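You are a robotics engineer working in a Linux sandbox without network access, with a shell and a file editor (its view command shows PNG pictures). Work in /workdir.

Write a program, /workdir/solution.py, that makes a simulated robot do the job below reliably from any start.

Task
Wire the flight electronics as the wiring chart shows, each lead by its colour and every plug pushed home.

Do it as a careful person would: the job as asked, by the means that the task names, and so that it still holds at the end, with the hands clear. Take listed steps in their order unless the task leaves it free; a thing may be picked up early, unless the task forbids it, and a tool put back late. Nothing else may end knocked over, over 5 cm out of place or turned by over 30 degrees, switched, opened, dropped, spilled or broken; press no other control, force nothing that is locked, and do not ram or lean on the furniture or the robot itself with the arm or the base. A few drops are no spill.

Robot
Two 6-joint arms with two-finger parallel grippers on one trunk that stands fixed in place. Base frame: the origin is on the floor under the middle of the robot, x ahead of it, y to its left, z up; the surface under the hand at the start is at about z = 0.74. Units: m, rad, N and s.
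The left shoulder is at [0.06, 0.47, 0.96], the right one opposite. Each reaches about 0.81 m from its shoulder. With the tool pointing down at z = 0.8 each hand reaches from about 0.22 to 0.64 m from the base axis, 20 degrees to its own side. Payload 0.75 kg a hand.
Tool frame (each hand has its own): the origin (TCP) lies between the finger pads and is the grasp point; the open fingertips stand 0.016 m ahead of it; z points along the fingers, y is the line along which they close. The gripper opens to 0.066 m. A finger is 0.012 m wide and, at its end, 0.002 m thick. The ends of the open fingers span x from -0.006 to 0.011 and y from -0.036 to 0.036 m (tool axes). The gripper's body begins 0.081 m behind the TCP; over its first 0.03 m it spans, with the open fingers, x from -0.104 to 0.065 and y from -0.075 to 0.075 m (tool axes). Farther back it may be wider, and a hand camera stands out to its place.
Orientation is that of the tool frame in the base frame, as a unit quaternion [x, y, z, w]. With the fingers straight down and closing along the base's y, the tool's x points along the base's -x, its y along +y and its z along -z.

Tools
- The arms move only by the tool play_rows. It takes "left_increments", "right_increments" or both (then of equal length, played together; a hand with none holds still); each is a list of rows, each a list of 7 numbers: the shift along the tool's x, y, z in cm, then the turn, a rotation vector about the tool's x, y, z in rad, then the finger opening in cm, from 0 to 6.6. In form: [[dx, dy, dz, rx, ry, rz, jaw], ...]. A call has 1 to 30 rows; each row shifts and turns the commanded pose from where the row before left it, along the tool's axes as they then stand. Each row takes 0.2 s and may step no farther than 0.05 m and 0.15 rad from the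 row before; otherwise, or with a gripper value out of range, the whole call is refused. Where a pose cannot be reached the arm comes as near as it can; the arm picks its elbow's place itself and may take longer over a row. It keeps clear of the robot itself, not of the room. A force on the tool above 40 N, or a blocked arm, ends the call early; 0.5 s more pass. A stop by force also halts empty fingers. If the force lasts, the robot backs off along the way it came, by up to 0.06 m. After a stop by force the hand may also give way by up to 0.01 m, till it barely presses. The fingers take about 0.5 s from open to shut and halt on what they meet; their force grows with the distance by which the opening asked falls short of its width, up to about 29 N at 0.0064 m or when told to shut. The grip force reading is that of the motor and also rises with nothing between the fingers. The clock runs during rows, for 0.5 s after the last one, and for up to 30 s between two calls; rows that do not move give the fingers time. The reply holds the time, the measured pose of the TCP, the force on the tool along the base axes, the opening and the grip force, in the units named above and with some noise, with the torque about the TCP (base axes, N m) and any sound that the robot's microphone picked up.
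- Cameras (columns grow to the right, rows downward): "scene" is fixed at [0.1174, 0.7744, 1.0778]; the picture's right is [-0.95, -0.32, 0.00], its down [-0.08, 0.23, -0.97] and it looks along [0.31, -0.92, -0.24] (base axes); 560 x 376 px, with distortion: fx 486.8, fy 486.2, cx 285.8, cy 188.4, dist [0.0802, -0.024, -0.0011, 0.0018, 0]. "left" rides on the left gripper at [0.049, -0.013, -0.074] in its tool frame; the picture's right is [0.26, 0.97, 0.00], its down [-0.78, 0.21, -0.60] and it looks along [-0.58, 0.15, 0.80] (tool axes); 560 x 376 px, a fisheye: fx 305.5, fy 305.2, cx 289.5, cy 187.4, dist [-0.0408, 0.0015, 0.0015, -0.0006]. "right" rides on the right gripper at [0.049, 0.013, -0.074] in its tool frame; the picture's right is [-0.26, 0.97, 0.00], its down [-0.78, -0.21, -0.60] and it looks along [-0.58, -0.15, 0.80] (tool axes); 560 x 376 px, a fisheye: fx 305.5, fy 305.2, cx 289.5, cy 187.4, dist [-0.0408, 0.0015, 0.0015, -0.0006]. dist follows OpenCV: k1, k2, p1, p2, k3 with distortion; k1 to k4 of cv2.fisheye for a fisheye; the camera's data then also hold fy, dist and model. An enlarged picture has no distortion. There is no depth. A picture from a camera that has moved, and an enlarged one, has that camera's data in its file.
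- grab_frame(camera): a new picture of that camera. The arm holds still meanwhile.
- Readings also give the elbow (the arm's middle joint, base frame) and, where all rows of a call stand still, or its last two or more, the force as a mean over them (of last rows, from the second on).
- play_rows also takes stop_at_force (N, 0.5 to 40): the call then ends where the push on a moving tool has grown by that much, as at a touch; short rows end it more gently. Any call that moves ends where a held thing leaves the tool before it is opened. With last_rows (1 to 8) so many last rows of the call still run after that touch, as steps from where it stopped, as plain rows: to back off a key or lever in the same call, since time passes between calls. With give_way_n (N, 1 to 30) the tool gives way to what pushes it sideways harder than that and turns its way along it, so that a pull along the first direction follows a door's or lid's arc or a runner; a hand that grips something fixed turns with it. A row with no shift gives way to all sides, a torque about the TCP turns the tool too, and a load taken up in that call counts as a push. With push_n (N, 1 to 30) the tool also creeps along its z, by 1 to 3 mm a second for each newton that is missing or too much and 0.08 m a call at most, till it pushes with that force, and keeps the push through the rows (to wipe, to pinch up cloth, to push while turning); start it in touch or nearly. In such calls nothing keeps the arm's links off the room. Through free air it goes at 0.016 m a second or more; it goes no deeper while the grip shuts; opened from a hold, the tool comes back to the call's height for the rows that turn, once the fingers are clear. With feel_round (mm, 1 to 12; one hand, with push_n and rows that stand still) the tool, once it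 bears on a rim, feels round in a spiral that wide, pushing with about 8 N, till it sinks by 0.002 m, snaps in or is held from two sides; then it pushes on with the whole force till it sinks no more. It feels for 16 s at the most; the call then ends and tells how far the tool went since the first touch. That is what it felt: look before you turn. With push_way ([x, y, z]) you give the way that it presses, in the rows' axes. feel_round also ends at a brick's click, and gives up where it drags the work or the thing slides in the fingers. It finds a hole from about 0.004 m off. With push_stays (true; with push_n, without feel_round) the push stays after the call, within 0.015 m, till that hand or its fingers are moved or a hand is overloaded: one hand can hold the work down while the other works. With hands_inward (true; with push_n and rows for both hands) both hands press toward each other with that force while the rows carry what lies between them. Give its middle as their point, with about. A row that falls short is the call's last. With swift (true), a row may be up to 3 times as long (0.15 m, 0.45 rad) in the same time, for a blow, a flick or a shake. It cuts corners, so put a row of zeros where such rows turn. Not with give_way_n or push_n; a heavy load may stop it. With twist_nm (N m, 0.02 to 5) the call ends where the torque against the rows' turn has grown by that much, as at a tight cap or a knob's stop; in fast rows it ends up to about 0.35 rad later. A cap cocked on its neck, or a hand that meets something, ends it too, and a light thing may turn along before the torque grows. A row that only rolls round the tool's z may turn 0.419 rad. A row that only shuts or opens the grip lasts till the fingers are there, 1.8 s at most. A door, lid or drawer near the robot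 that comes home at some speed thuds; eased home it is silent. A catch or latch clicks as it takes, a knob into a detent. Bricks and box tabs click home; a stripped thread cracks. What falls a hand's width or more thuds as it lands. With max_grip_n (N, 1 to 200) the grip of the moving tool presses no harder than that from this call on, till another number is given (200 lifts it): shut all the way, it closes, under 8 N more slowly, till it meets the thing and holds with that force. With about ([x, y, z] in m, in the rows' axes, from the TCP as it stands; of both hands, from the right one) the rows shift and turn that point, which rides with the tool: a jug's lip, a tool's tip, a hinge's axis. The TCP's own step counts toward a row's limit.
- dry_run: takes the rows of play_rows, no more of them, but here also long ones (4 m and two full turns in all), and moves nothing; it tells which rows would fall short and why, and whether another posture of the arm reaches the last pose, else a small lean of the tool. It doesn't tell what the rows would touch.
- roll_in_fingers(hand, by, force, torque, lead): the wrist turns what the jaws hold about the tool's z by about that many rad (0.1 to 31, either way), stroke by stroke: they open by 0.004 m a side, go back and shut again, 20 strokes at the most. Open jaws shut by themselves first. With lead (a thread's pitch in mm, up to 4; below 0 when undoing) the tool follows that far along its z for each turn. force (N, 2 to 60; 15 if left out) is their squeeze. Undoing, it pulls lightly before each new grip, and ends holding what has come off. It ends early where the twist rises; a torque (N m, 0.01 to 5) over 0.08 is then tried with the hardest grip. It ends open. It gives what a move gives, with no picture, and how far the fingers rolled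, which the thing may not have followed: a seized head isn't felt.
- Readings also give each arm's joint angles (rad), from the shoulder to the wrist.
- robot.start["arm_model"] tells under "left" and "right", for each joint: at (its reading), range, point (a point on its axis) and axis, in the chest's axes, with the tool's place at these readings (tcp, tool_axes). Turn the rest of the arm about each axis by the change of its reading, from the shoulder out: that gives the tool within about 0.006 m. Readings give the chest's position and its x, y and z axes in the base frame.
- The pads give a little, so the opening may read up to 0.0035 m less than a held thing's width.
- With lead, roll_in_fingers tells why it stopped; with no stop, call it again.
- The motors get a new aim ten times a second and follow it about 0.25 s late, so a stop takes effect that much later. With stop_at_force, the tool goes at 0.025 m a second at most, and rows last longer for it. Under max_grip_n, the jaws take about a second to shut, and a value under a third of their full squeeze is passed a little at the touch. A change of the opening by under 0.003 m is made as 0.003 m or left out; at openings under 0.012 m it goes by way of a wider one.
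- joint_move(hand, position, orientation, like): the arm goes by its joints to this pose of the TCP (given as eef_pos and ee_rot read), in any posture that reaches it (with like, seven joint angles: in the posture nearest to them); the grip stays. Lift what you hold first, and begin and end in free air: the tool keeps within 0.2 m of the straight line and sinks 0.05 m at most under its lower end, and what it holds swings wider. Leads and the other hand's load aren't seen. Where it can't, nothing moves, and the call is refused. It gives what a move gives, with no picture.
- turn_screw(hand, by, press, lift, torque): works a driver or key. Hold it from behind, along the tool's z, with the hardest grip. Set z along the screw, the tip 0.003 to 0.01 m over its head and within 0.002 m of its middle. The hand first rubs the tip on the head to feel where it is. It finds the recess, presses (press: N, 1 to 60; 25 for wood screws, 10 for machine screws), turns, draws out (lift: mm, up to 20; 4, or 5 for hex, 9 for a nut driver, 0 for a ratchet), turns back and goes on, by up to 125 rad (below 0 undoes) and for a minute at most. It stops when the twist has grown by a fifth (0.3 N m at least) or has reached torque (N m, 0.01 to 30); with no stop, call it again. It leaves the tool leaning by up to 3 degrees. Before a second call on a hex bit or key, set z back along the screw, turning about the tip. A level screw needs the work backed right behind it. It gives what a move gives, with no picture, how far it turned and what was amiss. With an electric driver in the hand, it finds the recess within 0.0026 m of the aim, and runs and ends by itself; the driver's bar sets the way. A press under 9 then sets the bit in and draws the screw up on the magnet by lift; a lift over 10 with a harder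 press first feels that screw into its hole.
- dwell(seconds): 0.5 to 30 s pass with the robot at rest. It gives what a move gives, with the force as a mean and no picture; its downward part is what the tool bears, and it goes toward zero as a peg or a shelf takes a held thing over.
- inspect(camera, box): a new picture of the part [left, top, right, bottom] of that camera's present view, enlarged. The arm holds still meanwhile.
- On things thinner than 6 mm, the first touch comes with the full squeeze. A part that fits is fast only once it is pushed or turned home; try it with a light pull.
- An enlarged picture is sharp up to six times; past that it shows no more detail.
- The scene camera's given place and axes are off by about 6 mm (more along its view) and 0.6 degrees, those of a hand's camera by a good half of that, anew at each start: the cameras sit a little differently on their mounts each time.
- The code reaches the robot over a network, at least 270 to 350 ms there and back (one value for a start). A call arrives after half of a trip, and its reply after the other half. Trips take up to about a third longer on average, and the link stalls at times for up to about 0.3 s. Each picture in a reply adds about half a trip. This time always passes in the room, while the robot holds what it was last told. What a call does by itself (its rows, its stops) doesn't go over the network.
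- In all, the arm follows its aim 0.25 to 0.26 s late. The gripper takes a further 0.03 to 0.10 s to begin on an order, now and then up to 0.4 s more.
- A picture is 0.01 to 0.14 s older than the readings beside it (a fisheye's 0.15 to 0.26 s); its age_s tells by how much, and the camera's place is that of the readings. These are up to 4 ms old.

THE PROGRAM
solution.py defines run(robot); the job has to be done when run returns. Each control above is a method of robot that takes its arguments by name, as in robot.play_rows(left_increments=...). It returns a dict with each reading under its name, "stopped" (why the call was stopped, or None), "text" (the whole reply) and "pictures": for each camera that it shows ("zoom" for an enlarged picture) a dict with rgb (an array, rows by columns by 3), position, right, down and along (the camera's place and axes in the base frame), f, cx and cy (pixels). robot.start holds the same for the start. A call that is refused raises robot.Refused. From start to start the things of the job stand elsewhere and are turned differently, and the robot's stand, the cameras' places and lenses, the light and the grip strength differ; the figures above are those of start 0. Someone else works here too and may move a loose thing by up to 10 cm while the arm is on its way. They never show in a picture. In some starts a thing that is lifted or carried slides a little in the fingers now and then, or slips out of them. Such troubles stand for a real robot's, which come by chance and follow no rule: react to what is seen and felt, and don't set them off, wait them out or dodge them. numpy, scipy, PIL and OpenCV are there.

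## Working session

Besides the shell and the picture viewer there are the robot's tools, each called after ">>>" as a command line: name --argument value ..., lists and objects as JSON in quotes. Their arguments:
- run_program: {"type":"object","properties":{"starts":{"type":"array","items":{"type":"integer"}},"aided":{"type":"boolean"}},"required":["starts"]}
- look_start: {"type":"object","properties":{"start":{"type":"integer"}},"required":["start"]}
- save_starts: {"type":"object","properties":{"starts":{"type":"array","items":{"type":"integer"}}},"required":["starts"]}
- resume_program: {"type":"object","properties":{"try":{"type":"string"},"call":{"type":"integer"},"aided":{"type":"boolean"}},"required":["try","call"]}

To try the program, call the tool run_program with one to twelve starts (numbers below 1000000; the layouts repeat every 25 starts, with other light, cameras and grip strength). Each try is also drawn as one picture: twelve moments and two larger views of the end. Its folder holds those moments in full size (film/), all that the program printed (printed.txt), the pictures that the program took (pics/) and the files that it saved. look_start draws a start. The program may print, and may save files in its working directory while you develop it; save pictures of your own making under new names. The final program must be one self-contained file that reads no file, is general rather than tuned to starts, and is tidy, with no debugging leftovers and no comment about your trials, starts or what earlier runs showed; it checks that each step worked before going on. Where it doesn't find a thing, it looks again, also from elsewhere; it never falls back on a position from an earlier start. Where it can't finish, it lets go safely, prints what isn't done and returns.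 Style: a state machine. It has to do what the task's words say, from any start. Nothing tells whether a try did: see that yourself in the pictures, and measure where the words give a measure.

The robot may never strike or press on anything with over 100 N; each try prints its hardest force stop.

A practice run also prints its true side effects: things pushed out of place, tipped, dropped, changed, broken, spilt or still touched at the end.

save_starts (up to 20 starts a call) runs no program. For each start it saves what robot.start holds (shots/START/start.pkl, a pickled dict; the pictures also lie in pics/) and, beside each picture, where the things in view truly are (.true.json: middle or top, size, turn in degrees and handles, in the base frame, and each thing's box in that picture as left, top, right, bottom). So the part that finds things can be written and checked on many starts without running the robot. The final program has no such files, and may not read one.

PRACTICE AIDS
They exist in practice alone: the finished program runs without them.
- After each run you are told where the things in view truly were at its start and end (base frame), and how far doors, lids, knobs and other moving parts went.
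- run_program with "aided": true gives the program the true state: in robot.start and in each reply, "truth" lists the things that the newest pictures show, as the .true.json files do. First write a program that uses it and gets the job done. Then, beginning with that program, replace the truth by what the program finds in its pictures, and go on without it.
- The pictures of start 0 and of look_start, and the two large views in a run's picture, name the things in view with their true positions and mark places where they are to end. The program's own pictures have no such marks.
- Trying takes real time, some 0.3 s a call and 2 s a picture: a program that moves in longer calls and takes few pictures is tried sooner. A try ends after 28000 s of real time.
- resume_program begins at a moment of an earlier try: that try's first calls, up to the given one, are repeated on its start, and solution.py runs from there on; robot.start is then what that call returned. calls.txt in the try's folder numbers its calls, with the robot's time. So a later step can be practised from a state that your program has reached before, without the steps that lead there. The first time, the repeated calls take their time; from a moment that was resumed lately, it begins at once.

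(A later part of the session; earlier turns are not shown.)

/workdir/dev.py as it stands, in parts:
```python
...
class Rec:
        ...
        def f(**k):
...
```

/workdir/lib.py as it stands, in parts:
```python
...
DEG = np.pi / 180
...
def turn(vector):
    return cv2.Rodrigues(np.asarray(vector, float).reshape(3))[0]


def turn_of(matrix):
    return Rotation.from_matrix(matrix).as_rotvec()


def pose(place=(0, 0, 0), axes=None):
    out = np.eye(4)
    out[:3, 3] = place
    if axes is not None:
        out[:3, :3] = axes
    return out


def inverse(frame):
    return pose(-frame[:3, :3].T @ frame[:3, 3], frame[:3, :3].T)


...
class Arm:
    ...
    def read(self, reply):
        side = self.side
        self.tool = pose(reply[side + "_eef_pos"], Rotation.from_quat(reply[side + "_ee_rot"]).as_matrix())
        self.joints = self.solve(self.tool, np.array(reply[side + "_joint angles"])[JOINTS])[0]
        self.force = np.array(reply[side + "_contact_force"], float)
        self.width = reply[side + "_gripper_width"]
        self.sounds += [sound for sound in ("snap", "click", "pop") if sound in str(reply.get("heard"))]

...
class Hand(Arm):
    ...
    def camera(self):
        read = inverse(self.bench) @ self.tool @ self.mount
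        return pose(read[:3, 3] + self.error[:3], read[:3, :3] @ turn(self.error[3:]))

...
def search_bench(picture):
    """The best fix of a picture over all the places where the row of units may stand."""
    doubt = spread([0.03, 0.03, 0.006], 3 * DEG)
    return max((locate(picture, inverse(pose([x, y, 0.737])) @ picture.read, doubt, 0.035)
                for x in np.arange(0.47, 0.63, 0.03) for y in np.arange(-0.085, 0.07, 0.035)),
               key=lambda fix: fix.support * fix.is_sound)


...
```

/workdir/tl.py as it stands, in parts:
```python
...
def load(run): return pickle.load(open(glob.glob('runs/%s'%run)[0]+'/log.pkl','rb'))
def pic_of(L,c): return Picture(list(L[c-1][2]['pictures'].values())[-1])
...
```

```bash
cd /workdir && sed -n 288,314p src/j_job.py; cat src/f_hand.py src/g_plan.py
```

```text
                self.examine(port)
                if port in self.filled_ports() and port not in self.proud:
                    break
        if port in self.unchecked:
            self.unchecked.discard(port)
            self.snapped.discard(port)
        return self.choose

    def search(self):
        """Looks for a plug that is not accounted for, first round where it was last seen."""
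        lead = next(lead for lead in self.leads if lead.has_lost_plug())
        offset = 0.045 * (lead.tries // 4 % 2) * EY
        points = [point for point in [lead.last_place * [1, 1, 0]] + [point + offset for point in SEARCH_GRID]
                  if all(np.linalg.norm(point - other) > 0.04 for other in self.searched)]
        if points:
            self.look_at_mat(min(points, key=lambda point: np.linalg.norm(point - lead.last_place)))
        else:
            lead.tries, self.searched = lead.tries + 4, []
            self.unchecked.update(lead.ports)
        return self.choose

    def find(self):
        """Looks at the chosen plug from above."""
        lead = self.lead
        plug = lead.loose[self.number]
        lead.tries, lead.shifts = lead.tries + 1, lead.shifts + bool(self.later)
        lead.last_place, self.replans = middle_of(plug), 0
# ---------------------------------------------------------------------------------------------
# The hands: fingers and camera, and where they truly are at the bench.
# ---------------------------------------------------------------------------------------------

FINGERTIP = np.array([7.5, 0, 16]) * MM  # the corner of the fingers' ends that is nearest the camera
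PAD_MIDDLE = 2.5 * MM
PAD_GIVE = 1.5 * MM                      # by this much a held plug reads narrower than it is

# Sections through a finger in the tool frame: z, least and greatest x, least and greatest y beyond the opening.
FINGER = np.array([[16, -2.5, 7.5, 0, 2], [-10, -7, 15, 2.6, 12], [-35, -11, 21, 5, 28], [-81, -19, 30, 10, 42]]) * MM
GRIPPER_BODY = np.array([[x, y, z] for x in (-104, -20, 65) for y in (-75, 0, 75) for z in (-81, -111)]) * MM

LONGEST_WIND_UP = 0.066                  # by which the command may lead the tool round the waist
READING_ERROR = spread(4 * MM, 1.7 * DEG)


def finger_corners(opening, side, sections=FINGER):
    return np.array([[x, side * (opening / 2 + out), z] for z, front, back, inner, outer in sections
                     for x in (front, back) for out in (inner, outer)])


def mount_by_fingertips(picture, mount, opening):
    """Moves the camera's place on the gripper to where the fingertips show it. Returns it and the match."""
    cell, margin = 0.2 * MM, 65
    outline = np.array([[-14.5, 2.6], [-9.7, 0], [0, 0], [0, 1.2], [-1.8, 7]]) * MM
    points, inward = along_outline(outline, 0.3 * MM, closed=False)
    low, size = outline.min(axis=0), np.ceil(np.ptp(outline, axis=0) / cell).astype(int) + 1
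    x, y = np.meshgrid(*[first + np.arange(-margin, count + margin) * cell for first, count in zip(low, size)],
                       indexing="ij")
    normal, pull, match = np.zeros((3, 3)), np.zeros(3), 1.0
    for side in (-1, 1):
        tip = FINGERTIP + side * (opening - 0.9 * MM) / 2 * EY
        pixels = picture.project(apply(inverse(mount), tip + np.stack([x, side * y, 0 * x], axis=-1)))
        scores = edge_matches(sample(picture.grey, pixels), picture.shows(pixels), (points - low) / cell, -inward, size)
        ray = unit(tip + np.r_[(highest(scores) - margin) * cell * [1, side], 0] - mount[:3, 3])
        across = np.eye(3) - np.outer(ray, ray)
        normal, pull, match = normal + across, pull + across @ tip, min(match, scores.max())
    return pose(np.linalg.solve(normal, pull), mount[:3, :3]), match


class Hand(Arm):
    """An arm that tracks, by the labels in its pictures, how far its readings are off.

    A `place` is a true pose of the tool in the bench frame.
    """

    def __init__(self, robot, side):
        super().__init__(robot, side)
        self.read(robot.dwell(seconds=1.0))
        self.lens = Picture(robot.grab_frame(camera=side)["pictures"][side])
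        self.mount = self.true_mount = inverse(self.tool) @ self.lens.read
        self.mounts, self.tint = [], mat_tint(self.lens)
        self.calibrate(self.lens)
        self.bench = None
        self.error, self.usual_error, self.doubt = np.zeros(6), np.zeros(6), 3 * READING_ERROR
        self.last_seen_from = self.tool
        self.is_parked = False

    def calibrate(self, picture):
        mount = self.mount
        for _ in range(2):
            mount, match = mount_by_fingertips(picture, mount, self.width)
        if match > 0.75:
            self.mounts.append(mount[:3, 3])
            self.true_mount = pose(np.median(self.mounts, axis=0), mount[:3, :3])

    def camera(self):
        read = inverse(self.bench) @ self.tool @ self.mount
        return pose(read[:3, 3] + self.error[:3], read[:3, :3] @ turn(self.error[3:]))

    def place(self):
        return self.camera() @ inverse(self.true_mount)

    def reading_at(self, place):
        camera = place @ self.true_mount
        read = pose(camera[:3, 3] - self.error[:3], camera[:3, :3] @ turn(-self.error[3:]))
        return self.bench @ read @ inverse(self.mount)

    def move(self, *places, stride):
        self.is_parked = False
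        self.go(*map(self.reading_at, places), stride=stride)

    def shift(self, *steps):
        """Shifts the command, without any turn, by each (vector in the bench's axes, rows)."""
        aims = [self.aim]
        for vector, rows in steps:
            step = np.r_[self.bench[:3, :3] @ vector / rows, 0, 0, 0]
            for _ in range(rows):
                aims.append(stepped(aims[-1], step))
        self.play(aims[1:] + aims[-1:] * SETTLING_ROWS)

    def press(self, rest, force, point):
        """Commands beyond the pose `rest` so that the soft joints push this point of the tool toward the units.

        The waist is softest. Where it would have to wind up too far, the socket bears a side load.
        """
        tool, slopes = self.forward(self.joints)
        slopes = slopes[:3] + np.cross(slopes[3:].T, tool[:3, :3] @ point).T
        ahead, aside = self.bench[:3, :2].T @ slopes
        most = LONGEST_WIND_UP * STIFFNESS[0] / np.linalg.norm(slopes[:, 0])
        side_load = (np.clip(force * ahead[0], -most, most) - force * ahead[0]) / aside[0]
        joints = self.solve(rest, self.aim_joints)[0] + (force * ahead + side_load * aside) / STIFFNESS
        self.play(line(self.aim, self.forward(joints)[0], 0.01))

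    def relax(self):
        self.play(line(self.aim, self.forward(self.joints - self.sag)[0], 0.04, 0.12))

    def photograph(self, points=None):
        """A plain picture, or an enlarged one that holds these points of the tool frame."""
        if points is None:
            picture = Picture(self.robot.grab_frame(camera=self.side)["pictures"][self.side])
        else:
            pixels = self.lens.project(apply(inverse(self.true_mount), np.asarray(points)))
            half = np.clip(np.ptp(pixels, axis=0).max() / 2 + 8, 60, 140)
            middle = np.clip((pixels.min(axis=0) + pixels.max(axis=0)) / 2, half, self.lens.size - half)
            box = np.round(np.r_[middle - half, middle + half]).astype(int).tolist()
            picture = Picture(self.robot.inspect(camera=self.side, box=box)["pictures"]["zoom"])
        self.tool = picture.read @ inverse(self.mount)
        self.joints = self.solve(self.tool, self.joints)[0]
        picture.mat = mat_colour(picture, self.tint)
        for side in (-1, 1):
            for upper in (1, 2, 3):
                corners = finger_corners(self.width, side, FINGER[upper - 1:upper + 1])
                picture.hide(apply(inverse(self.true_mount), corners), rank=1 + int(side * self.mount[1, 3] > 0))
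        return picture

    def orient(self, picture):
        """Corrects the hand's place by the labels in its newest picture. Returns their fix."""
        travel = step_between(self.last_seen_from, self.tool)
        kept = np.exp(-(np.linalg.norm(travel[:3]) + 0.3 * np.linalg.norm(travel[3:]) + 0.002) / 0.6)
        self.error = self.usual_error + kept * (self.error - self.usual_error)
        self.doubt = kept ** 2 * self.doubt + (1 - kept ** 2) * READING_ERROR
        self.last_seen_from = self.tool
        guess, variances = self.camera(), np.diag(self.doubt)
        reach = 3.5 * np.sqrt(variances[:3].max() + variances[3:].max() * (guess[0, 3] ** 2 + guess[2, 3] ** 2))
        fix = locate(picture, guess, self.doubt, np.clip(reach, 0.004, 0.03))
        if fix.is_sound:
            self.adopt(fix)
        note("fix", self.side[0], "%.1f" % (1000 * reach), self.error * [1e3, 1e3, 1e3, 57, 57, 57], "%.2f %.2f" % (fix.support, fix.quality))
        picture.camera = self.camera()
        return fix

    def adopt(self, fix):
        read = inverse(self.bench) @ self.tool @ self.mount
        self.error = np.r_[fix.camera[:3, 3] - read[:3, 3], turn_of(read[:3, :3].T @ fix.camera[:3, :3])]
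        self.usual_error = self.usual_error + 0.15 * (self.error - self.usual_error)
        self.doubt = fix.covariance + spread(0.1 * MM, 0.03 * DEG)

    def ease(self, places):
        """How well the arm goes through these places in turn: 1 with room to spare, 0 or less if it cannot."""
        joints, ease = self.solve(self.reading_at(places[0]), self.home_joints(places[0]))[0], 1.0
        for place in places:
            joints, miss = self.solve(self.reading_at(place), joints)
            room = np.abs(joints[:, None] - self.limits).min(axis=1)
            ease = min(ease, 1 - miss / (0.3 * MM), (joints[2] - 0.3) / 0.25, (joints[4] - 0.12) / 0.2,
                       (room[1] - 0.035) / 0.2, (room[[0, 3, 4, 5]].min() - 0.12) / 0.2)
            if ease < -0.3:
                break
        return ease

    def home_joints(self, place):
        """A posture with the elbow up and the wrist bent down, facing this place."""
        facing = heading(apply(self.bench, place[:3, 3]) - self.pivots[0])
        waist = self.zero[0] + wrapped(facing - heading(self.zero_tool[:3, 3] - self.pivots[0])) * self.axes[0, 2]
        return np.array([waist, 0.4, 1.3, 0, 1.2, self.zero[5] + waist - self.zero[0]])


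# ---------------------------------------------------------------------------------------------
# Grasps: where and how to take a plug.
# ---------------------------------------------------------------------------------------------

CARRY_HEIGHT = 0.062   # of a carried plug
TRAVEL_HEIGHT = 0.10   # of the empty tool
STAGING_GAP = 0.045    # from here the mat is behind a held plug in the picture
MAT_CLEARANCE = 2.8 * MM  # of the open fingertips, which come forward as they shut
FINGER_ROOM = 4.5 * MM  # a finger's end needs this much free mat beside a plug
LEAST_SPARE = -1.5 * MM  # with less room than that, a plug is first drawn clear
BEST_STATION = 18 * MM
PLUGGING_STATIONS = np.array([15, 18, 21]) * MM
MOVING_STATIONS = np.array([9, 12, 15, 18, 21, 24, 34, 50]) * MM
PLUGGING_PITCHES = np.arange(15, 46, 5) * DEG
MOVING_PITCHES = np.array([15, 5, 25, 35, -10, 45]) * DEG
TIPPING_ROLL = 45 * DEG  # a plug that lies on its edge falls flat when it is let go at this lean
ALL_CLEAR = {BEST_STATION: (0.03, 0.03)}


def middle_of(plug):
    return apply(plug, np.array([-0.015, 0, 0]))


def at_socket(port, depth=None, up=0.0):
    """The plug's pose with its nose this deep in the socket (home if not given)."""
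    nose = SHAPES[port.kind].nose
    return pose(port.place + [0 if depth is None else depth - nose, 0, up])


def way_in(port):
    """The poses through which a carried plug comes to its socket."""
    return [at_socket(port, -STAGING_GAP, up=CARRY_HEIGHT - SOCKET_HEIGHT),
            at_socket(port, -STAGING_GAP, up=0.004), at_socket(port)]


def raised(place, height):
    """The tool drawn back along its fingers till it stands that much higher."""
    return shifted(place, height / place[2, 2] * place[:3, 2])


def strikes(place, opening, ports):
    """Whether the gripper would touch the mat, the units, the chart, the wall or the plugs in these ports."""
    if any(z < (0.05 if x > -0.06 else 0.008) for x, _, z in apply(place, GRIPPER_BODY)):
        return True
    fingers = [finger_corners(opening, side) for side in (-1, 1)]
    fingers += [(corners[4:] + corners[:-4]) / 2 for corners in fingers]
    x, y, z = apply(place, np.vstack([GRIPPER_BODY] + fingers)).T
    if np.any((x > -0.002) & (z < UNIT_HEIGHT + 0.018) | (x > 0.045 + 0.17 * z) | (y < MAT_ENDS[0])):
        return True
    for port in ports:
        shape = SHAPES[port.kind]
        x, y, z = apply(inverse(place), port.place - np.outer(np.arange(0, 0.052, 0.004), EX)).T
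        front, back, _, outer = (np.interp(-z, -FINGER[:, 0], column) for column in FINGER.T[1:])
        radius = np.where(np.arange(len(x)) * 0.004 < shape.length, shape.width / 2, 0.004) + 0.001
        if np.any((z < FINGERTIP[2] + radius) & (x > front - 0.005) & (x < back + 0.005)
                  & (np.abs(y) < opening / 2 + outer + radius)):
            return True
    return False


def clutter(picture, colour, points):
    """How much the picture shows other leads, and the lead of that colour, at a grid of points."""
    pixels = picture.project(apply(inverse(picture.camera), points))
    rgb, seen = sample(picture.rgb, pixels), picture.shows_freely(pixels) & (points[..., 0] < -0.006)
    others = np.max([likeness(rgb, other, picture.mat) for other in LEADS if other != colour], axis=0)
    return others * seen, likeness(rgb, colour, picture.mat) * seen


def free_room(picture, shape, plug):
    """For each station along a lying plug, how far the mat is free to the right and left of its axis."""
    hide_plug(picture, shape, inverse(picture.camera) @ plug, 0.7 * MM)
    cell = 0.5 * MM
    along, aside = np.meshgrid(np.arange(-0.08, 0.01, cell), np.arange(-0.03, 0.0301, cell), indexing="ij")
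    points = apply(plug, np.stack([along, aside, 0 * along + CORD_RADIUS - shape.height / 2], axis=-1))
    others, own = clutter(picture, shape.colour, points)
    taken = np.maximum(others, own * ((along > shape.back) | (np.abs(aside) > 0.012))) > 0.55
    taken = cv2.morphologyEx(taken.astype(np.uint8), cv2.MORPH_OPEN, np.ones((4, 4), np.uint8)) > 0
    room = {}
    for station in MOVING_STATIONS:
        blocked = aside[taken & (np.abs(along + station) < 0.009)]
        room[station] = np.array([-blocked[blocked <= 0].max(initial=-0.03), blocked[blocked >= 0].min(initial=0.03)])
    return room


class Grasp:
    """A way to take a plug: with which hand and lean, how far behind its shoulder, and how far apart the fingers."""

    def __init__(self, hand, shape, pitch, station, room, is_on_mat):
        self.hand, self.shape, self.pitch, self.station = hand, shape, pitch, station
        self.width = shape.width if station < shape.length else 0.007 if station < -shape.back else 2 * CORD_RADIUS
        self.spare = np.min(room) - self.width / 2 - FINGER_ROOM
        right, left = np.clip((np.array(room) - self.width / 2 - 2.5 * MM) / 2, 2 * MM, 7 * MM)
        self.opening, self.aside = self.width + right + left, (left - right) / 2
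        clearance = MAT_CLEARANCE if station < -shape.back else MAT_CLEARANCE / 2
        self.reach = shape.height / 2 - clearance if is_on_mat else 8 * MM

    def place(self, plug, is_shut=False):
        """The tool's place at the plug, its fingertips by `reach` below the plug's axis."""
        axes = tool_axes(heading(plug[:3, 0]), self.pitch)
        beyond = (self.reach - (FINGERTIP[0] - PAD_MIDDLE) * np.sin(abs(self.pitch))) / np.cos(self.pitch)
        pad = np.array([PAD_MIDDLE, 0, FINGERTIP[2] - beyond])
        return pose(apply(plug, -self.station * EX) + (not is_shut) * self.aside * axes[:, 1] - axes @ pad, axes)

    def held(self, plug):
        """The plug's pose in the tool frame once the fingers have centred and squared it."""
        level = unit(np.cross(EZ, plug[:3, 0]))
        squared = pose(plug[:3, 3], np.c_[plug[:3, 0], level, np.cross(plug[:3, 0], level)])
        return inverse(self.place(plug, is_shut=True)) @ squared


def way_through(*places):
    return [places[0]] + [place for first, last in zip(places, places[1:]) for place in line(first, last, 0.07, 0.3)]


def lifted(plug):
    """Where a plug goes from the mat: up and a little back, clear of the plugs that are in."""
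    place = plug[:3, 3] - 0.015 * plug[:3, 0]
    return pose([min(place[0], -0.05), place[1], CARRY_HEIGHT], plug[:3, :3])


def choose_grasp(hands, shape, plug, goals, rooms, pitches, ports, is_on_mat=True):
    """The easiest grasp with which a hand can take the plug and carry it through the goal poses, or None."""
    best, least = None, np.inf
    for hand, pitch in itertools.product(hands, pitches):
        grasps = [Grasp(hand, shape, pitch, station, room, is_on_mat) for station, room in rooms.items()]
        grasps = [grasp for grasp in grasps if not strikes(grasp.place(plug), grasp.opening, ports)]
        if not grasps:
            continue
        grasp = max(grasps, key=lambda way: min(way.spare, 0.004) - 0.2 * abs(way.station - BEST_STATION))
        tool = inverse(grasp.held(plug))
        lever = abs(apply(hand.bench, goals[-1][:3, 3])[1] - hand.pivots[0, 1])
        cost = abs(pitch - 17 * DEG) / (10 * DEG) + 5 * lever - min(grasp.spare, 0) / MM
        if cost < least and not strikes(goals[-1] @ tool, grasp.width, []):
            over = pose(lifted(plug)[:3, 3])
            ease = hand.ease(way_through(*(goal @ tool for goal in [over, plug, lifted(plug)] + goals)))
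            if ease > 0 and cost + 2 * (1 - ease) < least:
                best, least = grasp, cost + 2 * (1 - ease)
    return best


def viewing_place(hand, point, ports):
    """A place from which the hand's camera sees a point of the mat between the open fingers, or None."""
    facing = heading(apply(hand.bench, point) - hand.pivots[0])
    for yaw, pitch in [(yaw, pitch) for yaw in (0, facing / 2) for pitch in np.array([3, 12, 22, 32]) * DEG]:
        axes = tool_axes(yaw, pitch)
        eye = hand.true_mount[:3, 3]
        ray = axes @ unit(FINGERTIP * [0.5, 0, 1] - eye)
        place = pose(point + ray * 0.185 / ray[2] - axes @ eye, axes)
        if hand.ease([place]) > 0.3 and not strikes(place, OPEN, ports):
            return place
    return None
```

```bash
cd /workdir && cat tr.sh; ./tr.sh runs/023_start16 0 42 | cut -c1-200; cat showlog.py
```

```text
#!/bin/bash
awk -v a=$2 -v b=$3 '$1>=a && $1<=b' runs/$1/trace.txt | grep -vE "STATE|rooms|${4:-zzzz}" | cut -c1-${5:-150}; echo

import sys,pickle,cv2,numpy as np,glob
# showlog.py run cols size call...
run=glob.glob('runs/%s*'%sys.argv[1])[0]; cols,size=int(sys.argv[2]),int(sys.argv[3])
s,L=pickle.load(open(run+'/log.pkl','rb')); T=[]
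for c in map(int,sys.argv[4:]):
    o=L[c-1][2]
    if not o.get('pictures'): print('no picture at',c); continue
    p=list(o['pictures'].values())[-1]; im=np.ascontiguousarray(p['rgb'][::-1,::-1,::-1]); f=size/im.shape[1]
    im=cv2.resize(im,None,fx=f,fy=f,interpolation=cv2.INTER_AREA if f<1 else cv2.INTER_CUBIC); cv2.putText(im,str(c),(3,16),0,0.6,(0,255,255),2); T.append(im)
rows=[]
for i in range(0,len(T),cols):
    r=T[i:i+cols]; c=np.zeros((max(t.shape[0] for t in r),size*cols,3),np.uint8)
    for j,t in enumerate(r): c[:t.shape[0],j*size:j*size+t.shape[1]]=t[:,:size]
    rows.append(c)
cv2.imwrite('tmp/a.png',np.vstack(rows))awk: fatal: cannot open file `runs/runs/023_start16/trace.txt' for reading: No such file or directory
```

```bash
cd /workdir && ./tr.sh 023_start16 0 42 zzz 170; cat runs/023_start16/calls.txt | sed -n 20,42p | cut -c1-100
```

```text
7 survey right 4.84 0.97 [51.2 13.9 -76.6 -25.6 -33.3 100.8]
10 survey right 2.11 0.98 [51.1 13.9 -76.8 -25.6 -33.3 100.8]
13 survey left 4.76 0.98 [43.5 -11.6 -69.1 -31.2 -23.9 72.4]
16 survey left 1.87 0.94 [43.5 -11.6 -69.1 -31.2 -23.9 72.4]
16 bench [557.6 -10.7 731.9 -0.0 -0.0 0.6]
16 fix r 58.9 [-3.3 -4.5 -1.1 2.2 0.6 -1.7] 4.82 0.97
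16 lying {'red': [(-156, -91, 30), (-136, -166, 20)], 'yellow': [(-69, -118, 10)], 'white': [(-156, -268, 30)]}
16 fix r 30.6 [-2.5 -1.9 -0.9 2.2 1.5 -0.7] 2.10 0.98
16 lying {'red': [(-156, -91, 30), (-136, -166, 20)], 'yellow': [(-69, -118, 10)], 'orange': [(-122, -376, 30), (-98, -426, 30)], 'white': [(-157, -264, 40), (-333, -594,
16 fix l 63.6 [0.0 0.0 0.0 0.0 0.0 0.0] 0.88 0.19
16 lying {'green': [(-31, 68, -30)], 'red': [(-147, -94, 20), (-132, -165, 10)], 'yellow': [(-35, -68, 0), (-69, -118, 10)], 'orange': [(-122, -376, 30), (-98, -426, 30)]
16 fix l 53.5 [0.0 0.0 0.0 0.0 0.0 0.0] 0.40 0.21
16 lying {'green': [(-31, 68, -30)], 'blue': [(-23, 219, 0)], 'red': [(-147, -94, 20), (-132, -165, 10)], 'yellow': [(-35, -68, 0), (-69, -118, 10)], 'orange': [(-122, -3
19 fix l 31.2 [0.0 0.0 0.0 0.0 0.0 0.0] 1.48 0.45
19 lying {'green': [(-31, 122, -30), (-67, 70, -30)], 'blue': [(-23, 219, 0)], 'red': [(-147, -94, 20), (-132, -165, 10)], 'yellow': [(-64, -56, 0), (-75, -108, 0)], 'ora
21 fix l 29.5 [0.0 0.0 0.0 0.0 0.0 0.0] 0.53 0.32
21 lying {'green': [(-57, 116, -30), (-88, 73, -40)], 'blue': [(-33, 282, -10), (-36, 223, 0)], 'red': [(-147, -94, 20), (-132, -165, 10)], 'yellow': [(-64, -56, 0), (-75
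21 order g1>1:0.0 b1>1:0.0 g0>0:0.1 b0>0:0.0 r1>1:0.0 w1>1:0.0 o0>0:0.0 y1>1:0.0 o1>1:0.0 w0>0:0.0 r0>0:0.3 y0>0:1.3
21 ===== green FLIGHT COMPUTER RANGE 
23 fix l 32.7 [0.0 0.0 0.0 0.0 0.0 0.0] 0.86 0.21
23 lying {'green': [(-24, 119, -30), (-58, 64, -30)], 'blue': [(-33, 282, -10), (-36, 223, 0)], 'red': [(-147, -94, 20), (-132, -165, 10)], 'yellow': [(-64, -56, 0), (-92
23 found [-49.0 55.2 8.7 -0.4 -1.0 -32.8]  0.92
23 grasp left pitch 25 station 18 opening 25.2 aside 0.0 spare 19.9 
25 fix l 25.0 [0.0 0.0 0.0 0.0 0.0 0.0] 0.13 0.27
25 hover [-69.2 49.3 9.2 0.1 -1.6 -34.5]  0.97
27 close [-71.7 46.2 11.8 0.2 -0.4 -34.8] 0.97
28 descended [1.5 0.4 1.5 -0.1 -0.1 0.3]
30 gripped [2.1 -0.6 1.4 -0.3 -0.3 0.1] width 9.5
31 carried width 9.5
32 fix l 23.0 [0.0 0.0 0.0 0.0 0.0 0.0] 0.18 0.22
32 held [-11.9 0.5 23.1 -0.4 -155.4 -0.3] 0.86 tip [-44.1 2.8 1.4 -0.2 0.1 0.3]
34 fix l 20.7 [0.0 0.0 0.0 0.0 0.0 0.0] 0.15 0.24
34 held [-12.0 0.5 23.2 -0.4 -155.6 -0.3] 0.86 tip [-11.3 -1.2 -1.6 0.0 -0.0 0.0]
36 fix l 20.8 [0.0 0.0 0.0 0.0 0.0 0.0] 0.08 0.24
36 held [-12.0 0.5 23.2 -0.4 -155.6 -0.4] 0.85 tip [-11.9 -1.0 -0.7 -0.2 0.1 -0.3]
38 fix l 20.8 [0.0 0.0 0.0 0.0 0.0 0.0] 0.11 0.26
38 held [-12.0 0.5 23.2 -0.5 -155.7 -0.4] 0.85 tip [-10.8 -0.6 -0.1 -0.2 -0.3 -0.0]
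38 spot [-95.0 62.9] 0.03
41 order g1>1:0.0 b1>1:0.0 g0>0:0.0 b0>0:0.0 y1>0:0.1 r0>0:0.0 r1>1:0.0 w1>1:0.0 o0>0:0.0 y0>1:7.3 o1>1:0.0 w0>0:0.0
41 ===== green FLIGHT COMPUTER RANGE 

20 36.4 s play_rows
21 36.8 s grab_frame
22 40.8 s play_rows
23 41.2 s grab_frame
24 46.0 s play_rows
25 46.4 s inspect
26 48.9 s play_rows
27 49.3 s inspect
28 52.1 s play_rows
29 53.7 s play_rows
30 55.2 s play_rows
31 59.3 s play_rows
32 59.8 s inspect
33 63.0 s play_rows
34 63.4 s inspect
35 66.6 s play_rows
36 67.0 s inspect
37 70.1 s play_rows
38 70.5 s inspect
39 75.5 s play_rows
40 77.1 s play_rows
41 79.2 s play_rows
42 82.2 s play_rows
```

```bash
cd /workdir && cat src/c_bench.py | sed -n 60,194p; cat mkjob.py; cat tl.py | head -40
```

```text
        self.normals = np.c_[np.zeros(len(flat)), -normals[:, 0], normals[:, 1]]
        self.on_socket = np.arange(len(flat)) < len(rim)
        self.points[self.on_socket, 0] = -SOCKET_PROUD


PORTS = {port.name: port for port in (
    Port("RANGE FINDER", "DATA", "jack", 237.16),
    Port("POSITIONING UNIT", "DATA", "flat", 146.73),
    Port("FLIGHT COMPUTER", "RANGE", "jack", 63.43),
    Port("FLIGHT COMPUTER", "GPS", "flat", 21.14),
    Port("FLIGHT COMPUTER", "POWER", "barrel", -21.14),
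    Port("FLIGHT COMPUTER", "LINK", "square", -63.43),
    Port("POWER MODULE", "5 V", "barrel", -138.0),
    Port("POWER MODULE", "12 V", "barrel", -182.16),
    Port("VIDEO RADIO", "POWER", "barrel", -257.73),
    Port("VIDEO RADIO", "LINK", "square", -301.02),
    Port("VIDEO RADIO", "VIDEO", "video", -344.34),
    Port("SURVEY CAMERA", "VIDEO", "video", -431.9))}


class Fix:
    """Where a picture was taken from, in the bench frame.

    `support` counts the labels that match, in parts; `quality` is the share of the edges in sight that match.
    """

    def __init__(self, camera, covariance, support=0.0, quality=0.0):
        self.camera, self.covariance, self.support, self.quality = camera, covariance, support, quality
        self.is_sound = support > 0.25 and quality > 0.55 or support > 0.15 and quality > 0.85


def ports_in_view(picture, camera, margin=0.0):
    seen = []
    for port in PORTS.values():
        corners = port.place + [[0, a, b] for a in (-0.012 - margin, 0, 0.012 + margin)
                                for b in (-margin, 0.02 + margin)]
        local = apply(inverse(camera), corners)
        facing = -camera[0, 3] / np.linalg.norm(local.mean(axis=0))
        detail = picture.focal[0] * MM / np.linalg.norm(local.mean(axis=0))
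        if picture.shows(picture.project(local)).any() and facing > 0.3 and detail * facing > 0.55:
            seen.append(port)
    return seen


def port_scores(picture, camera, port, reach, cell):
    """How well the port's edges match at each shift in the plane of the fronts."""
    margin = int(round(reach / cell))
    columns, rows = int(0.040 / cell), int(0.033 / cell)
    left, top = port.place[1] + 0.020, LABEL_HEIGHT + 0.007
    y, z = np.meshgrid(left - (np.arange(columns + 2 * margin) - margin) * cell,
                       top - (np.arange(rows + 2 * margin) - margin) * cell)
    pixels = picture.project(apply(inverse(camera), np.stack([0 * y, y, z], axis=-1)))
    cells = (np.array([top, left]) - port.points[:, [2, 1]]) / cell
    normals = -port.normals[:, [2, 1]] * np.where(port.on_socket, 2.0, 1.0)[:, None]
    return edge_matches(sample(picture.grey, pixels), picture.shows_freely(pixels, 6), cells, normals, (rows, columns))


def roughly_placed(picture, camera, covariance, reach, slack):
    """Corrects a camera pose by the shift at which the ports in view match best."""
    ports = ports_in_view(picture, camera, reach / 2)
    if not ports:
        return camera, 0.0
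    cell = 0.4 * MM if reach < 0.015 else 0.6 * MM
    maps = [port_scores(picture, camera, port, reach, cell) for port in ports]
    give = int(round(slack / cell))
    window = np.ones((2 * give + 1, 2 * give + 1), np.uint8)
    total = sum(np.maximum(cv2.dilate(scores, window), 0) ** 2 for scores in maps)
    row, column = highest(total)
    near = np.zeros(total.shape, bool)
    near[max(row - give, 0):row + give + 1, max(column - give, 0):column + give + 1] = True
    best = [np.max(scores[near]) for scores in maps]
    points, pixels = [], []
    for port, scores, score in zip(ports, maps, best):
        if score >= max(0.09, 0.55 * max(best)):
            down, right = (highest(np.where(near, scores, -1)) - total.shape[0] // 2) * cell
            points.append(port.place + [0, 0, 0.012])
            pixels.append(picture.project(apply(inverse(camera), points[-1] - [0, right, down])))
    if not points:
        return camera, 0.0
    points, pixels = np.array(points), np.array(pixels)
    sigma = 0.4 * MM * picture.focal[0] / np.linalg.norm(points - camera[:3, 3], axis=1)[:, None]

    def residuals(frame):
        return ((picture.project(apply(inverse(frame), points)) - pixels) / sigma).ravel()

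    placed = fit_pose(residuals, camera, camera, covariance, 1e3)[0]
    return fit_pose(residuals, placed, camera, covariance, 4.0)[0], float(np.sqrt(total.max()))


def finely_placed(picture, camera, prior, covariance):
    """Fits the camera pose to the edges of the labels and sockets."""
    fix = Fix(prior, covariance)
    for reach in np.array([1.3, 1.0, 0.7, 0.5]) * MM:
        ports = ports_in_view(picture, camera)
        if not ports:
            return fix
        points = np.vstack([port.points for port in ports])
        normals = np.vstack([port.normals for port in ports])
        view = inverse(camera)
        middle = picture.project(apply(view, points))
        ahead = picture.project(apply(view, points + MM * np.cross(EX, normals))) - middle
        across = unit(ahead[:, ::-1] * [1, -1])
        gain = ((picture.project(apply(view, points + MM * normals)) - middle) * across).sum(axis=1)
        across, gain = across * np.sign(gain)[:, None], np.abs(gain)
        stride = np.maximum(gain * reach / MM, 1.5) / 4
        lines = middle[:, None] + (stride[:, None] * np.arange(-6, 7))[..., None] * across[:, None]
        profiles = sample(picture.grey, lines)
        at, height = crest(profiles[:, 2:] - profiles[:, :-2])
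        in_sight = picture.shows_freely(lines).all(axis=1)
        found = in_sight & (height / stride * np.sqrt(gain) > 0.45)
        if found.sum() < 15:
            return fix
        edges = middle + ((at - 5) * stride)[:, None] * across
        sigma = 2 * np.hypot(0.45, 0.1 * gain)

        def residuals(frame):
            offsets = picture.project(apply(inverse(frame), points[found])) - edges[found]
            return (offsets * across[found]).sum(axis=1) / sigma[found]

        camera, fitted, _ = fit_pose(residuals, camera, prior, covariance, 2.5 * reach / MM, 2)
    found[found] = np.abs(residuals(camera)) < 0.8
    hits = np.split(found, np.cumsum([len(port.points) for port in ports])[:-1])
    return Fix(camera, fitted, sum(hit.mean() for hit in hits), found.sum() / in_sight.sum())


def locate(picture, prior, covariance, reach=0.008):
    """The camera's pose in the bench frame, from a picture and a guess good to about `reach`."""
    camera, score = roughly_placed(picture, prior, covariance, reach, reach / 4)
    if score == 0:
        return Fix(prior, covariance)
    if reach > 0.005:
        camera = roughly_placed(picture, camera, covariance, 0.004, 0.0025)[0]
    return finely_placed(picture, camera, prior, covariance)


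# rebuild a Job by replaying a log through lib (no robot):  job=replay(run,n)
import pickle,glob,sys
import numpy as np
def replay(run,n,src=None):
    d=glob.glob('/workdir/runs/%s*'%run)[0]
    s,L=pickle.load(open(d+'/log.pkl','rb'))
    G={'__name__':'sol'}; exec(compile(open(src or d+'/solution.py').read(),'solution.py','exec'),G)
    class Stop(Exception): pass
    class R:
        Refused=KeyError; start=s; i=0
        def __getattr__(r,name):
            def f(**k):
                if r.i>=n: raise Stop()
                assert L[r.i][0]==name,(r.i,name); r.i+=1; return L[r.i-1][2]
            return f
    job=G['Job'](R())
    try: job.run()
    except Stop: pass
    return job,G,L
import pickle,glob,sys,time
from lib import *
from viz import *
np.set_printoptions(suppress=True,precision=2,linewidth=170)
def show(T): return np.r_[T[:3,3]*1000,turn_of(T[:3,:3])/DEG].round(2)
def load(run): return pickle.load(open(glob.glob('runs/%s'%run)[0]+'/log.pkl','rb'))
def pic_of(L,c): return Picture(list(L[c-1][2]['pictures'].values())[-1])
def tool_of(L,c):
    side=L[c-1][1]['camera']; o=L[c-1][3]
    return pose(o[side+'_eef_pos'],Rotation.from_quat(o[side+'_ee_rot']).as_matrix())
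```

```bash
cd /workdir && cat > t_sv.py <<'E'
from tl import *
import sys
for run in sys.argv[1:]:
    s,L=load(run)
    tr=open(glob.glob('runs/'+run)[0]+'/trace.txt').read().split('\n')
    b=[l for l in tr if ' bench ' in l][0]; v=np.array(b.split('[')[1].rstrip(']').split(),float); bench=pose(v[:3]/1000,turn(v[3:]*DEG))
    print(run)
    for c in (7,10,13,16):
        p=pic_of(L,c); p.mat=np.ones(3)
        t=time.time(); f=search_bench(p); read=inverse(bench)@p.read
        print(c,'%.2f %.2f'%(f.support,f.quality),(f.camera[:3,3]-read[:3,3])*1000,turn_of(read[:3,:3].T@f.camera[:3,:3])/DEG,'%.1fs'%(time.time()-t))
E
python3 t_sv.py 023_start16 023_start10; grep -h " fix l" runs/02[23]*/trace.txt | awk '$NF>0.7' | sed 's/.*\[//;s/\].*//' | python3 -c "
import sys,numpy as np
a=np.array([l.split() for l in sys.stdin],float); print(a.std(0),np.abs(a).max(0))"; grep -h " fix r" runs/02[23]*/trace.txt | awk '$NF>0.7' | sed 's/.*\[//;s/\].*//' | python3 -c "
import sys,numpy as np
a=np.array([l.split() for l in sys.stdin],float); print(a.std(0),np.abs(a).max(0))"; python3 showlog.py 023_start16 3 400 13 16 19 23 25 32
```

```text
023_start16
7 4.84 0.97 [-3.74 -4.29 -1.45] [ 2.15  0.58 -1.69] 1.9s
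10 2.11 0.98 [-3.15 -1.41 -1.34] [ 2.08  1.43 -0.69] 1.1s
13 4.76 0.98 [3.57 2.47 0.06] [ 6.33  1.25 -5.08] 2.0s
16 1.87 0.94 [3.01 4.15 2.72] [ 5.86  1.43 -7.25] 1.1s
023_start10
7 4.01 0.96 [ 0.68  2.27 -7.61] [-2.63  0.34 -3.35] 2.2s
10 2.27 0.99 [-1.32 -1.2  -5.34] [-1.12 -0.2  -4.22] 1.1s
13 4.75 0.97 [-2.66 -2.84  5.16] [ 0.38 -0.93 -0.6 ] 1.8s
16 1.82 0.91 [3.41 2.01 8.17] [ 0.92 -1.11 -0.57] 0.9s
[3.82120713 3.54769039 3.24102304 1.93212387 1.46551703 2.3757876 ] [10.8 13.9 10.5  5.1  5.2  8. ]
[2.53832378 3.43497553 2.92075398 1.56843612 1.66141764 2.91196922] [ 7.7  8.1 10.7  3.7  4.4  6.8]
```

View /workdir/tmp/a.png

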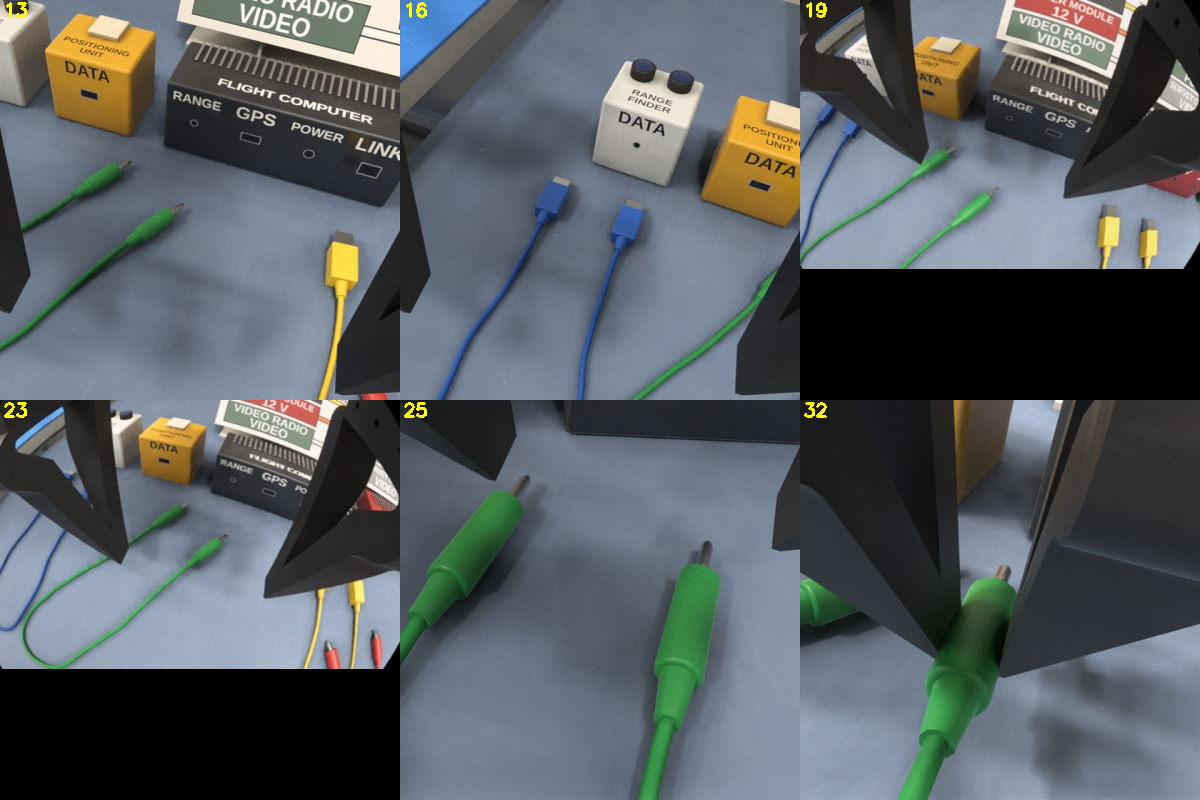

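```bash
cd /workdir && ./tr.sh 023_start10 366 430 "order|fix" 200 | cut -c1-170 | grep -v lying; grep -E "^(366|368|371|373) lying" runs/023_start10/trace.txt | cut -c1-300;  python3 showlog.py 023_start10 3 460 373 375 385 396 398 409
```

```text
366   TEXT t=586  heard: snap
366 push 15 [8.4 -0.1 0.1 0.6 0.3 0.2] [-25.6 -9.5 0.8] rise 0.3
371 gap FLIGHT COMPUTER POWER [-0.7 9.6] [0.7 -0.1 -0.2 0.1 -0.2 0.1]
371 ===== blue FLIGHT COMPUTER GPS 
374 found [-49.2 199.3 5.5 -0.3 -0.1 10.9] edge 0.94
374 spot [-155.0 67.3] 0.36
374 grasp left pitch 5 station 18 opening 24.2 aside 0.0 spare 18.4 relay
376 hover [-50.3 200.0 5.8 2.4 0.9 11.4] edge 0.88
378 close [-50.8 199.0 7.2 -0.6 4.9 10.7] 0.93
379 descended [-2.9 1.8 -0.5 0.6 0.8 0.5]
380 gripped [-2.4 0.4 -0.5 0.4 0.6 0.5] width 8.9
383 ===== blue FLIGHT COMPUTER GPS 
385 found [-163.9 71.5 5.2 -3.4 23.1 -28.6] edge 0.98
385 spot [-155.0 65.5] 0.13
385 grasp left pitch 5 station 18 opening 24.2 aside 0.0 spare 20.4 relay
387 hover [-166.2 70.2 7.1 -3.2 24.7 -27.7] edge 0.98
389 close [-165.2 70.0 7.2 -3.7 23.3 -28.0] 0.97
390 descended [-0.1 -1.0 0.2 -0.2 -0.1 -0.1]
391 gripped [0.8 -0.9 0.2 -0.3 -0.3 0.4] width 8.9
392   TEXT t=639  left hand out of reach, approached as far as the arm can: row 13 (row 13: the arm can't take that pose from this posture; short by 0.012 m and 0.07 rad)
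392 MISHAP e "solution.py", line 815, in go /     self.follow(path) /     ~~~~~~~~~~~^^^^^^ /   File "solution.py", line 805, in follow /     self.play(aims[first:first +
394 ===== blue FLIGHT COMPUTER GPS 
396 found [-169.3 73.6 3.1 25.1 24.5 168.0]  0.48
396 spot [-155.0 61.6] 0.13
396 spot [-140.0 37.6] 0.14
396 spot [-110.0 25.6] 0.14
396 spot [-170.0 37.6] 0.15
396 spot [-155.0 13.6] 0.17
396 spot [-185.0 61.6] 0.17
396 spot [-80.0 37.6] 0.17
396 spot [-185.0 13.6] 0.20
396 spot [-125.0 1.6] 0.20
396 spot [-200.0 37.6] 0.20
396 spot [-200.0 85.6] 0.22
396 spot [-170.0 -10.4] 0.24
396 spot [-200.0 -10.4] 0.28
396 spot [-185.0 -34.4] 0.32
396 spot [-65.0 175.6] 0.40
396 spot [-200.0 199.6] 0.48
396 ===== blue FLIGHT COMPUTER GPS 
398 found [-150.3 59.4 6.8 -0.2 0.3 -45.3]  0.49
398 grasp left pitch 25 station 18 opening 31.3 aside 0.0 spare 14.9 
400 hover [-124.7 38.2 -17.5 22.8 -18.1 -8.9]  0.49
400 spot [-155.0 59.4] 0.13
400 grasp left pitch 15 station 12 opening 31.3 aside 0.0 spare 16.9 relay
402 hover [-152.7 59.9 6.6 -16.8 31.2 -16.6] edge 0.72
402 spot [-155.0 53.4] 0.11
402 grasp left pitch 5 station 18 opening 21.2 aside -1.5 spare 5.9 relay
404 hover [-154.6 61.4 1.9 -12.8 36.6 -15.9] edge 0.66
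406 close [-153.7 61.7 2.7 -8.4 4.2 -33.0] 0.29
407 ===== blue FLIGHT COMPUTER GPS 
409 found [-150.2 59.2 6.6 -0.1 0.2 -47.2]  0.44
409 grasp left pitch 25 station 18 opening 31.3 aside 0.0 spare 13.4 
411 hover [-132.3 40.6 -11.1 -22.0 2.3 -18.5]  0.54
411 spot [-155.0 59.2] 0.13
411 grasp left pitch 15 station 34 opening 16.3 aside -2.4 spare 2.5 relay
413 hover [-144.9 49.3 -3.2 0.1 1.5 -29.3]  0.14
413 ===== blue FLIGHT COMPUTER GPS 
415 found [-155.1 62.9 9.0 -15.4 28.3 -32.0] edge 0.64
415 spot [-155.0 62.9] 0.11
415 grasp right pitch 5 station 18 opening 24.2 aside 0.0 spare 20.4 relay
418 hover [-149.0 56.1 3.7 -27.4 16.4 -14.5] edge 0.64
420 close [-139.6 55.9 4.8 0.6 -29.4 -17.7] 0.53
422 close [-138.5 55.9 10.1 -2.2 1.9 -14.6] 0.61
424 close [-143.8 53.5 7.4 -6.9 24.1 -19.6] 0.98
425 descended [0.2 -1.5 -1.7 -0.8 0.4 7.2]
426 gripped [0.5 -1.6 -2.0 -0.8 0.4 7.2] width 8.9
429 ===== blue FLIGHT COMPUTER GPS 

no picture at 373
no picture at 375
```

View /workdir/tmp/a.png

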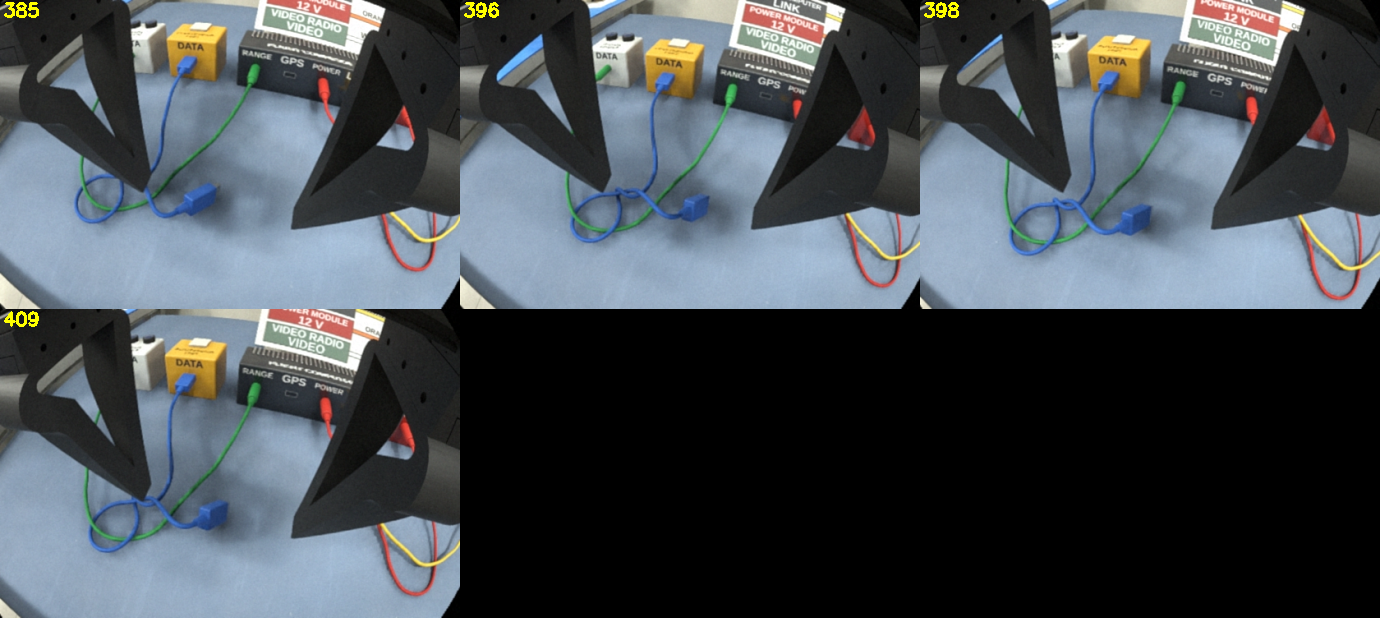

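```bash
cd /workdir && ./tr.sh 023_start10 16 82 "order|fix|push|held|poke|near" 200 | cut -c1-190 ; python3 showlog.py 023_start10 3 460 15 23 50 79 374 376
```

```text
16 survey left 1.82 0.91 [46.5 -14.0 -79.4 -31.2 -24.0 72.4]
16 bench [511.0 -13.4 734.6 -0.0 0.0 -0.5]
16 lying {'green': [(-141, 23, -30)], 'red': [(-144, -98, 30), (-120, -149, 30)], 'white': [(-87, -294, 20)]}
16 lying {'green': [(-141, 23, -30)], 'red': [(-144, -98, 30), (-120, -149, 30)], 'orange': [(-124, -398, -30), (-160, -445, -30)], 'white': [(-96, -293, 30), (-62, -342, 30)]}
16 lying {'green': [(-115, 73, -30), (-139, 21, -30)], 'blue': [(-105, 174, 20)], 'red': [(-146, -101, 30), (-120, -150, 30)], 'yellow': [(-45, -12, 0)], 'orange': [(-124, -398, -30), (-160,
16 lying {'green': [(-113, 72, -30), (-137, 20, -30)], 'blue': [(-126, 227, 20), (-104, 173, 20)], 'red': [(-146, -101, 30), (-120, -150, 30)], 'yellow': [(-45, -12, 0)], 'orange': [(-124, -
19 lying {'green': [(-114, 74, -30), (-141, 25, -30)], 'blue': [(-126, 227, 20)], 'red': [(-146, -101, 30), (-119, -150, 30)], 'yellow': [(-45, -11, 0), (-47, -67, 0)], 'orange': [(-124, -39
21 lying {'green': [(-117, 75, -30), (-137, 21, -30)], 'blue': [(-125, 230, 20), (-102, 176, 20)], 'red': [(-146, -101, 30), (-119, -150, 30)], 'yellow': [(-45, -11, 0), (-47, -67, 0)], 'ora
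21 ===== blue POSITIONING UNIT DATA 
23 lying {'green': [(-117, 75, -30), (-138, 20, -30)], 'blue': [(-124, 228, 20), (-101, 175, 20)], 'red': [(-146, -101, 30), (-119, -150, 30)], 'yellow': [(-45, -11, 0), (-47, -67, 0)], 'ora
23 found [-109.8 233.3 2.0 -0.2 -0.2 18.9]  0.98
23 grasp left pitch 15 station 18 opening 31.3 aside 0.0 spare 16.9 
25 hover [-108.0 234.2 7.1 0.4 -0.2 18.6]  0.89
27 close [-108.1 233.9 7.6 0.2 0.5 18.5] 0.85
28 descended [-0.4 -1.2 0.6 -0.5 -0.1 0.2]
29 gripped [0.5 0.3 0.6 0.1 -0.2 0.0] width 15.9
30 carried width 15.9
37 firm 0.9
43   TEXT t=70  heard: snap
48 gap POSITIONING UNIT DATA [-0.2 9.7] [0.2 0.6 -0.1 0.3 -0.8 0.3]
48 ===== green RANGE FINDER DATA 
50 lying {'green': [(-115, 73, -30), (-138, 21, -30)], 'blue': [(-101, 175, 20)], 'red': [(-147, -100, 30), (-119, -150, 20)], 'yellow': [(-45, -11, 0), (-47, -67, 0)], 'orange': [(-124, -39
50 found [-100.5 66.5 3.5 0.0 -0.1 -26.4]  0.96
50 grasp left pitch 15 station 18 opening 25.2 aside 0.0 spare 19.9 
52 hover [-100.9 65.8 5.8 0.6 2.5 -26.0]  0.94
54 close [-100.1 65.2 5.5 0.7 1.7 -26.0] 0.97
55 descended [-1.3 -0.5 0.1 -0.0 -0.0 0.2]
56 gripped [0.1 -0.1 0.1 0.0 -0.3 0.3] width 9.7
57 carried width 9.7
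64 firm 1.8
72   TEXT t=116  heard: snap
77 gap RANGE FINDER DATA [-0.4 9.4] [0.4 0.2 0.0 -0.1 -0.0 -0.2]
77 ===== green FLIGHT COMPUTER RANGE 
79 lying {'green': [(-138, 21, -30)], 'blue': [(-101, 175, 20)], 'red': [(-150, -102, 30), (-119, -150, 20)], 'yellow': [(-44, -10, 0), (-41, -67, -10)], 'orange': [(-124, -398, -30), (-160,
79 found [-126.4 14.0 2.6 -0.0 -0.0 -34.3]  0.98
79 grasp left pitch 20 station 18 opening 25.2 aside 0.0 spare 14.4 
81 hover [-125.9 12.9 5.6 0.6 1.7 -33.7]  0.91
```

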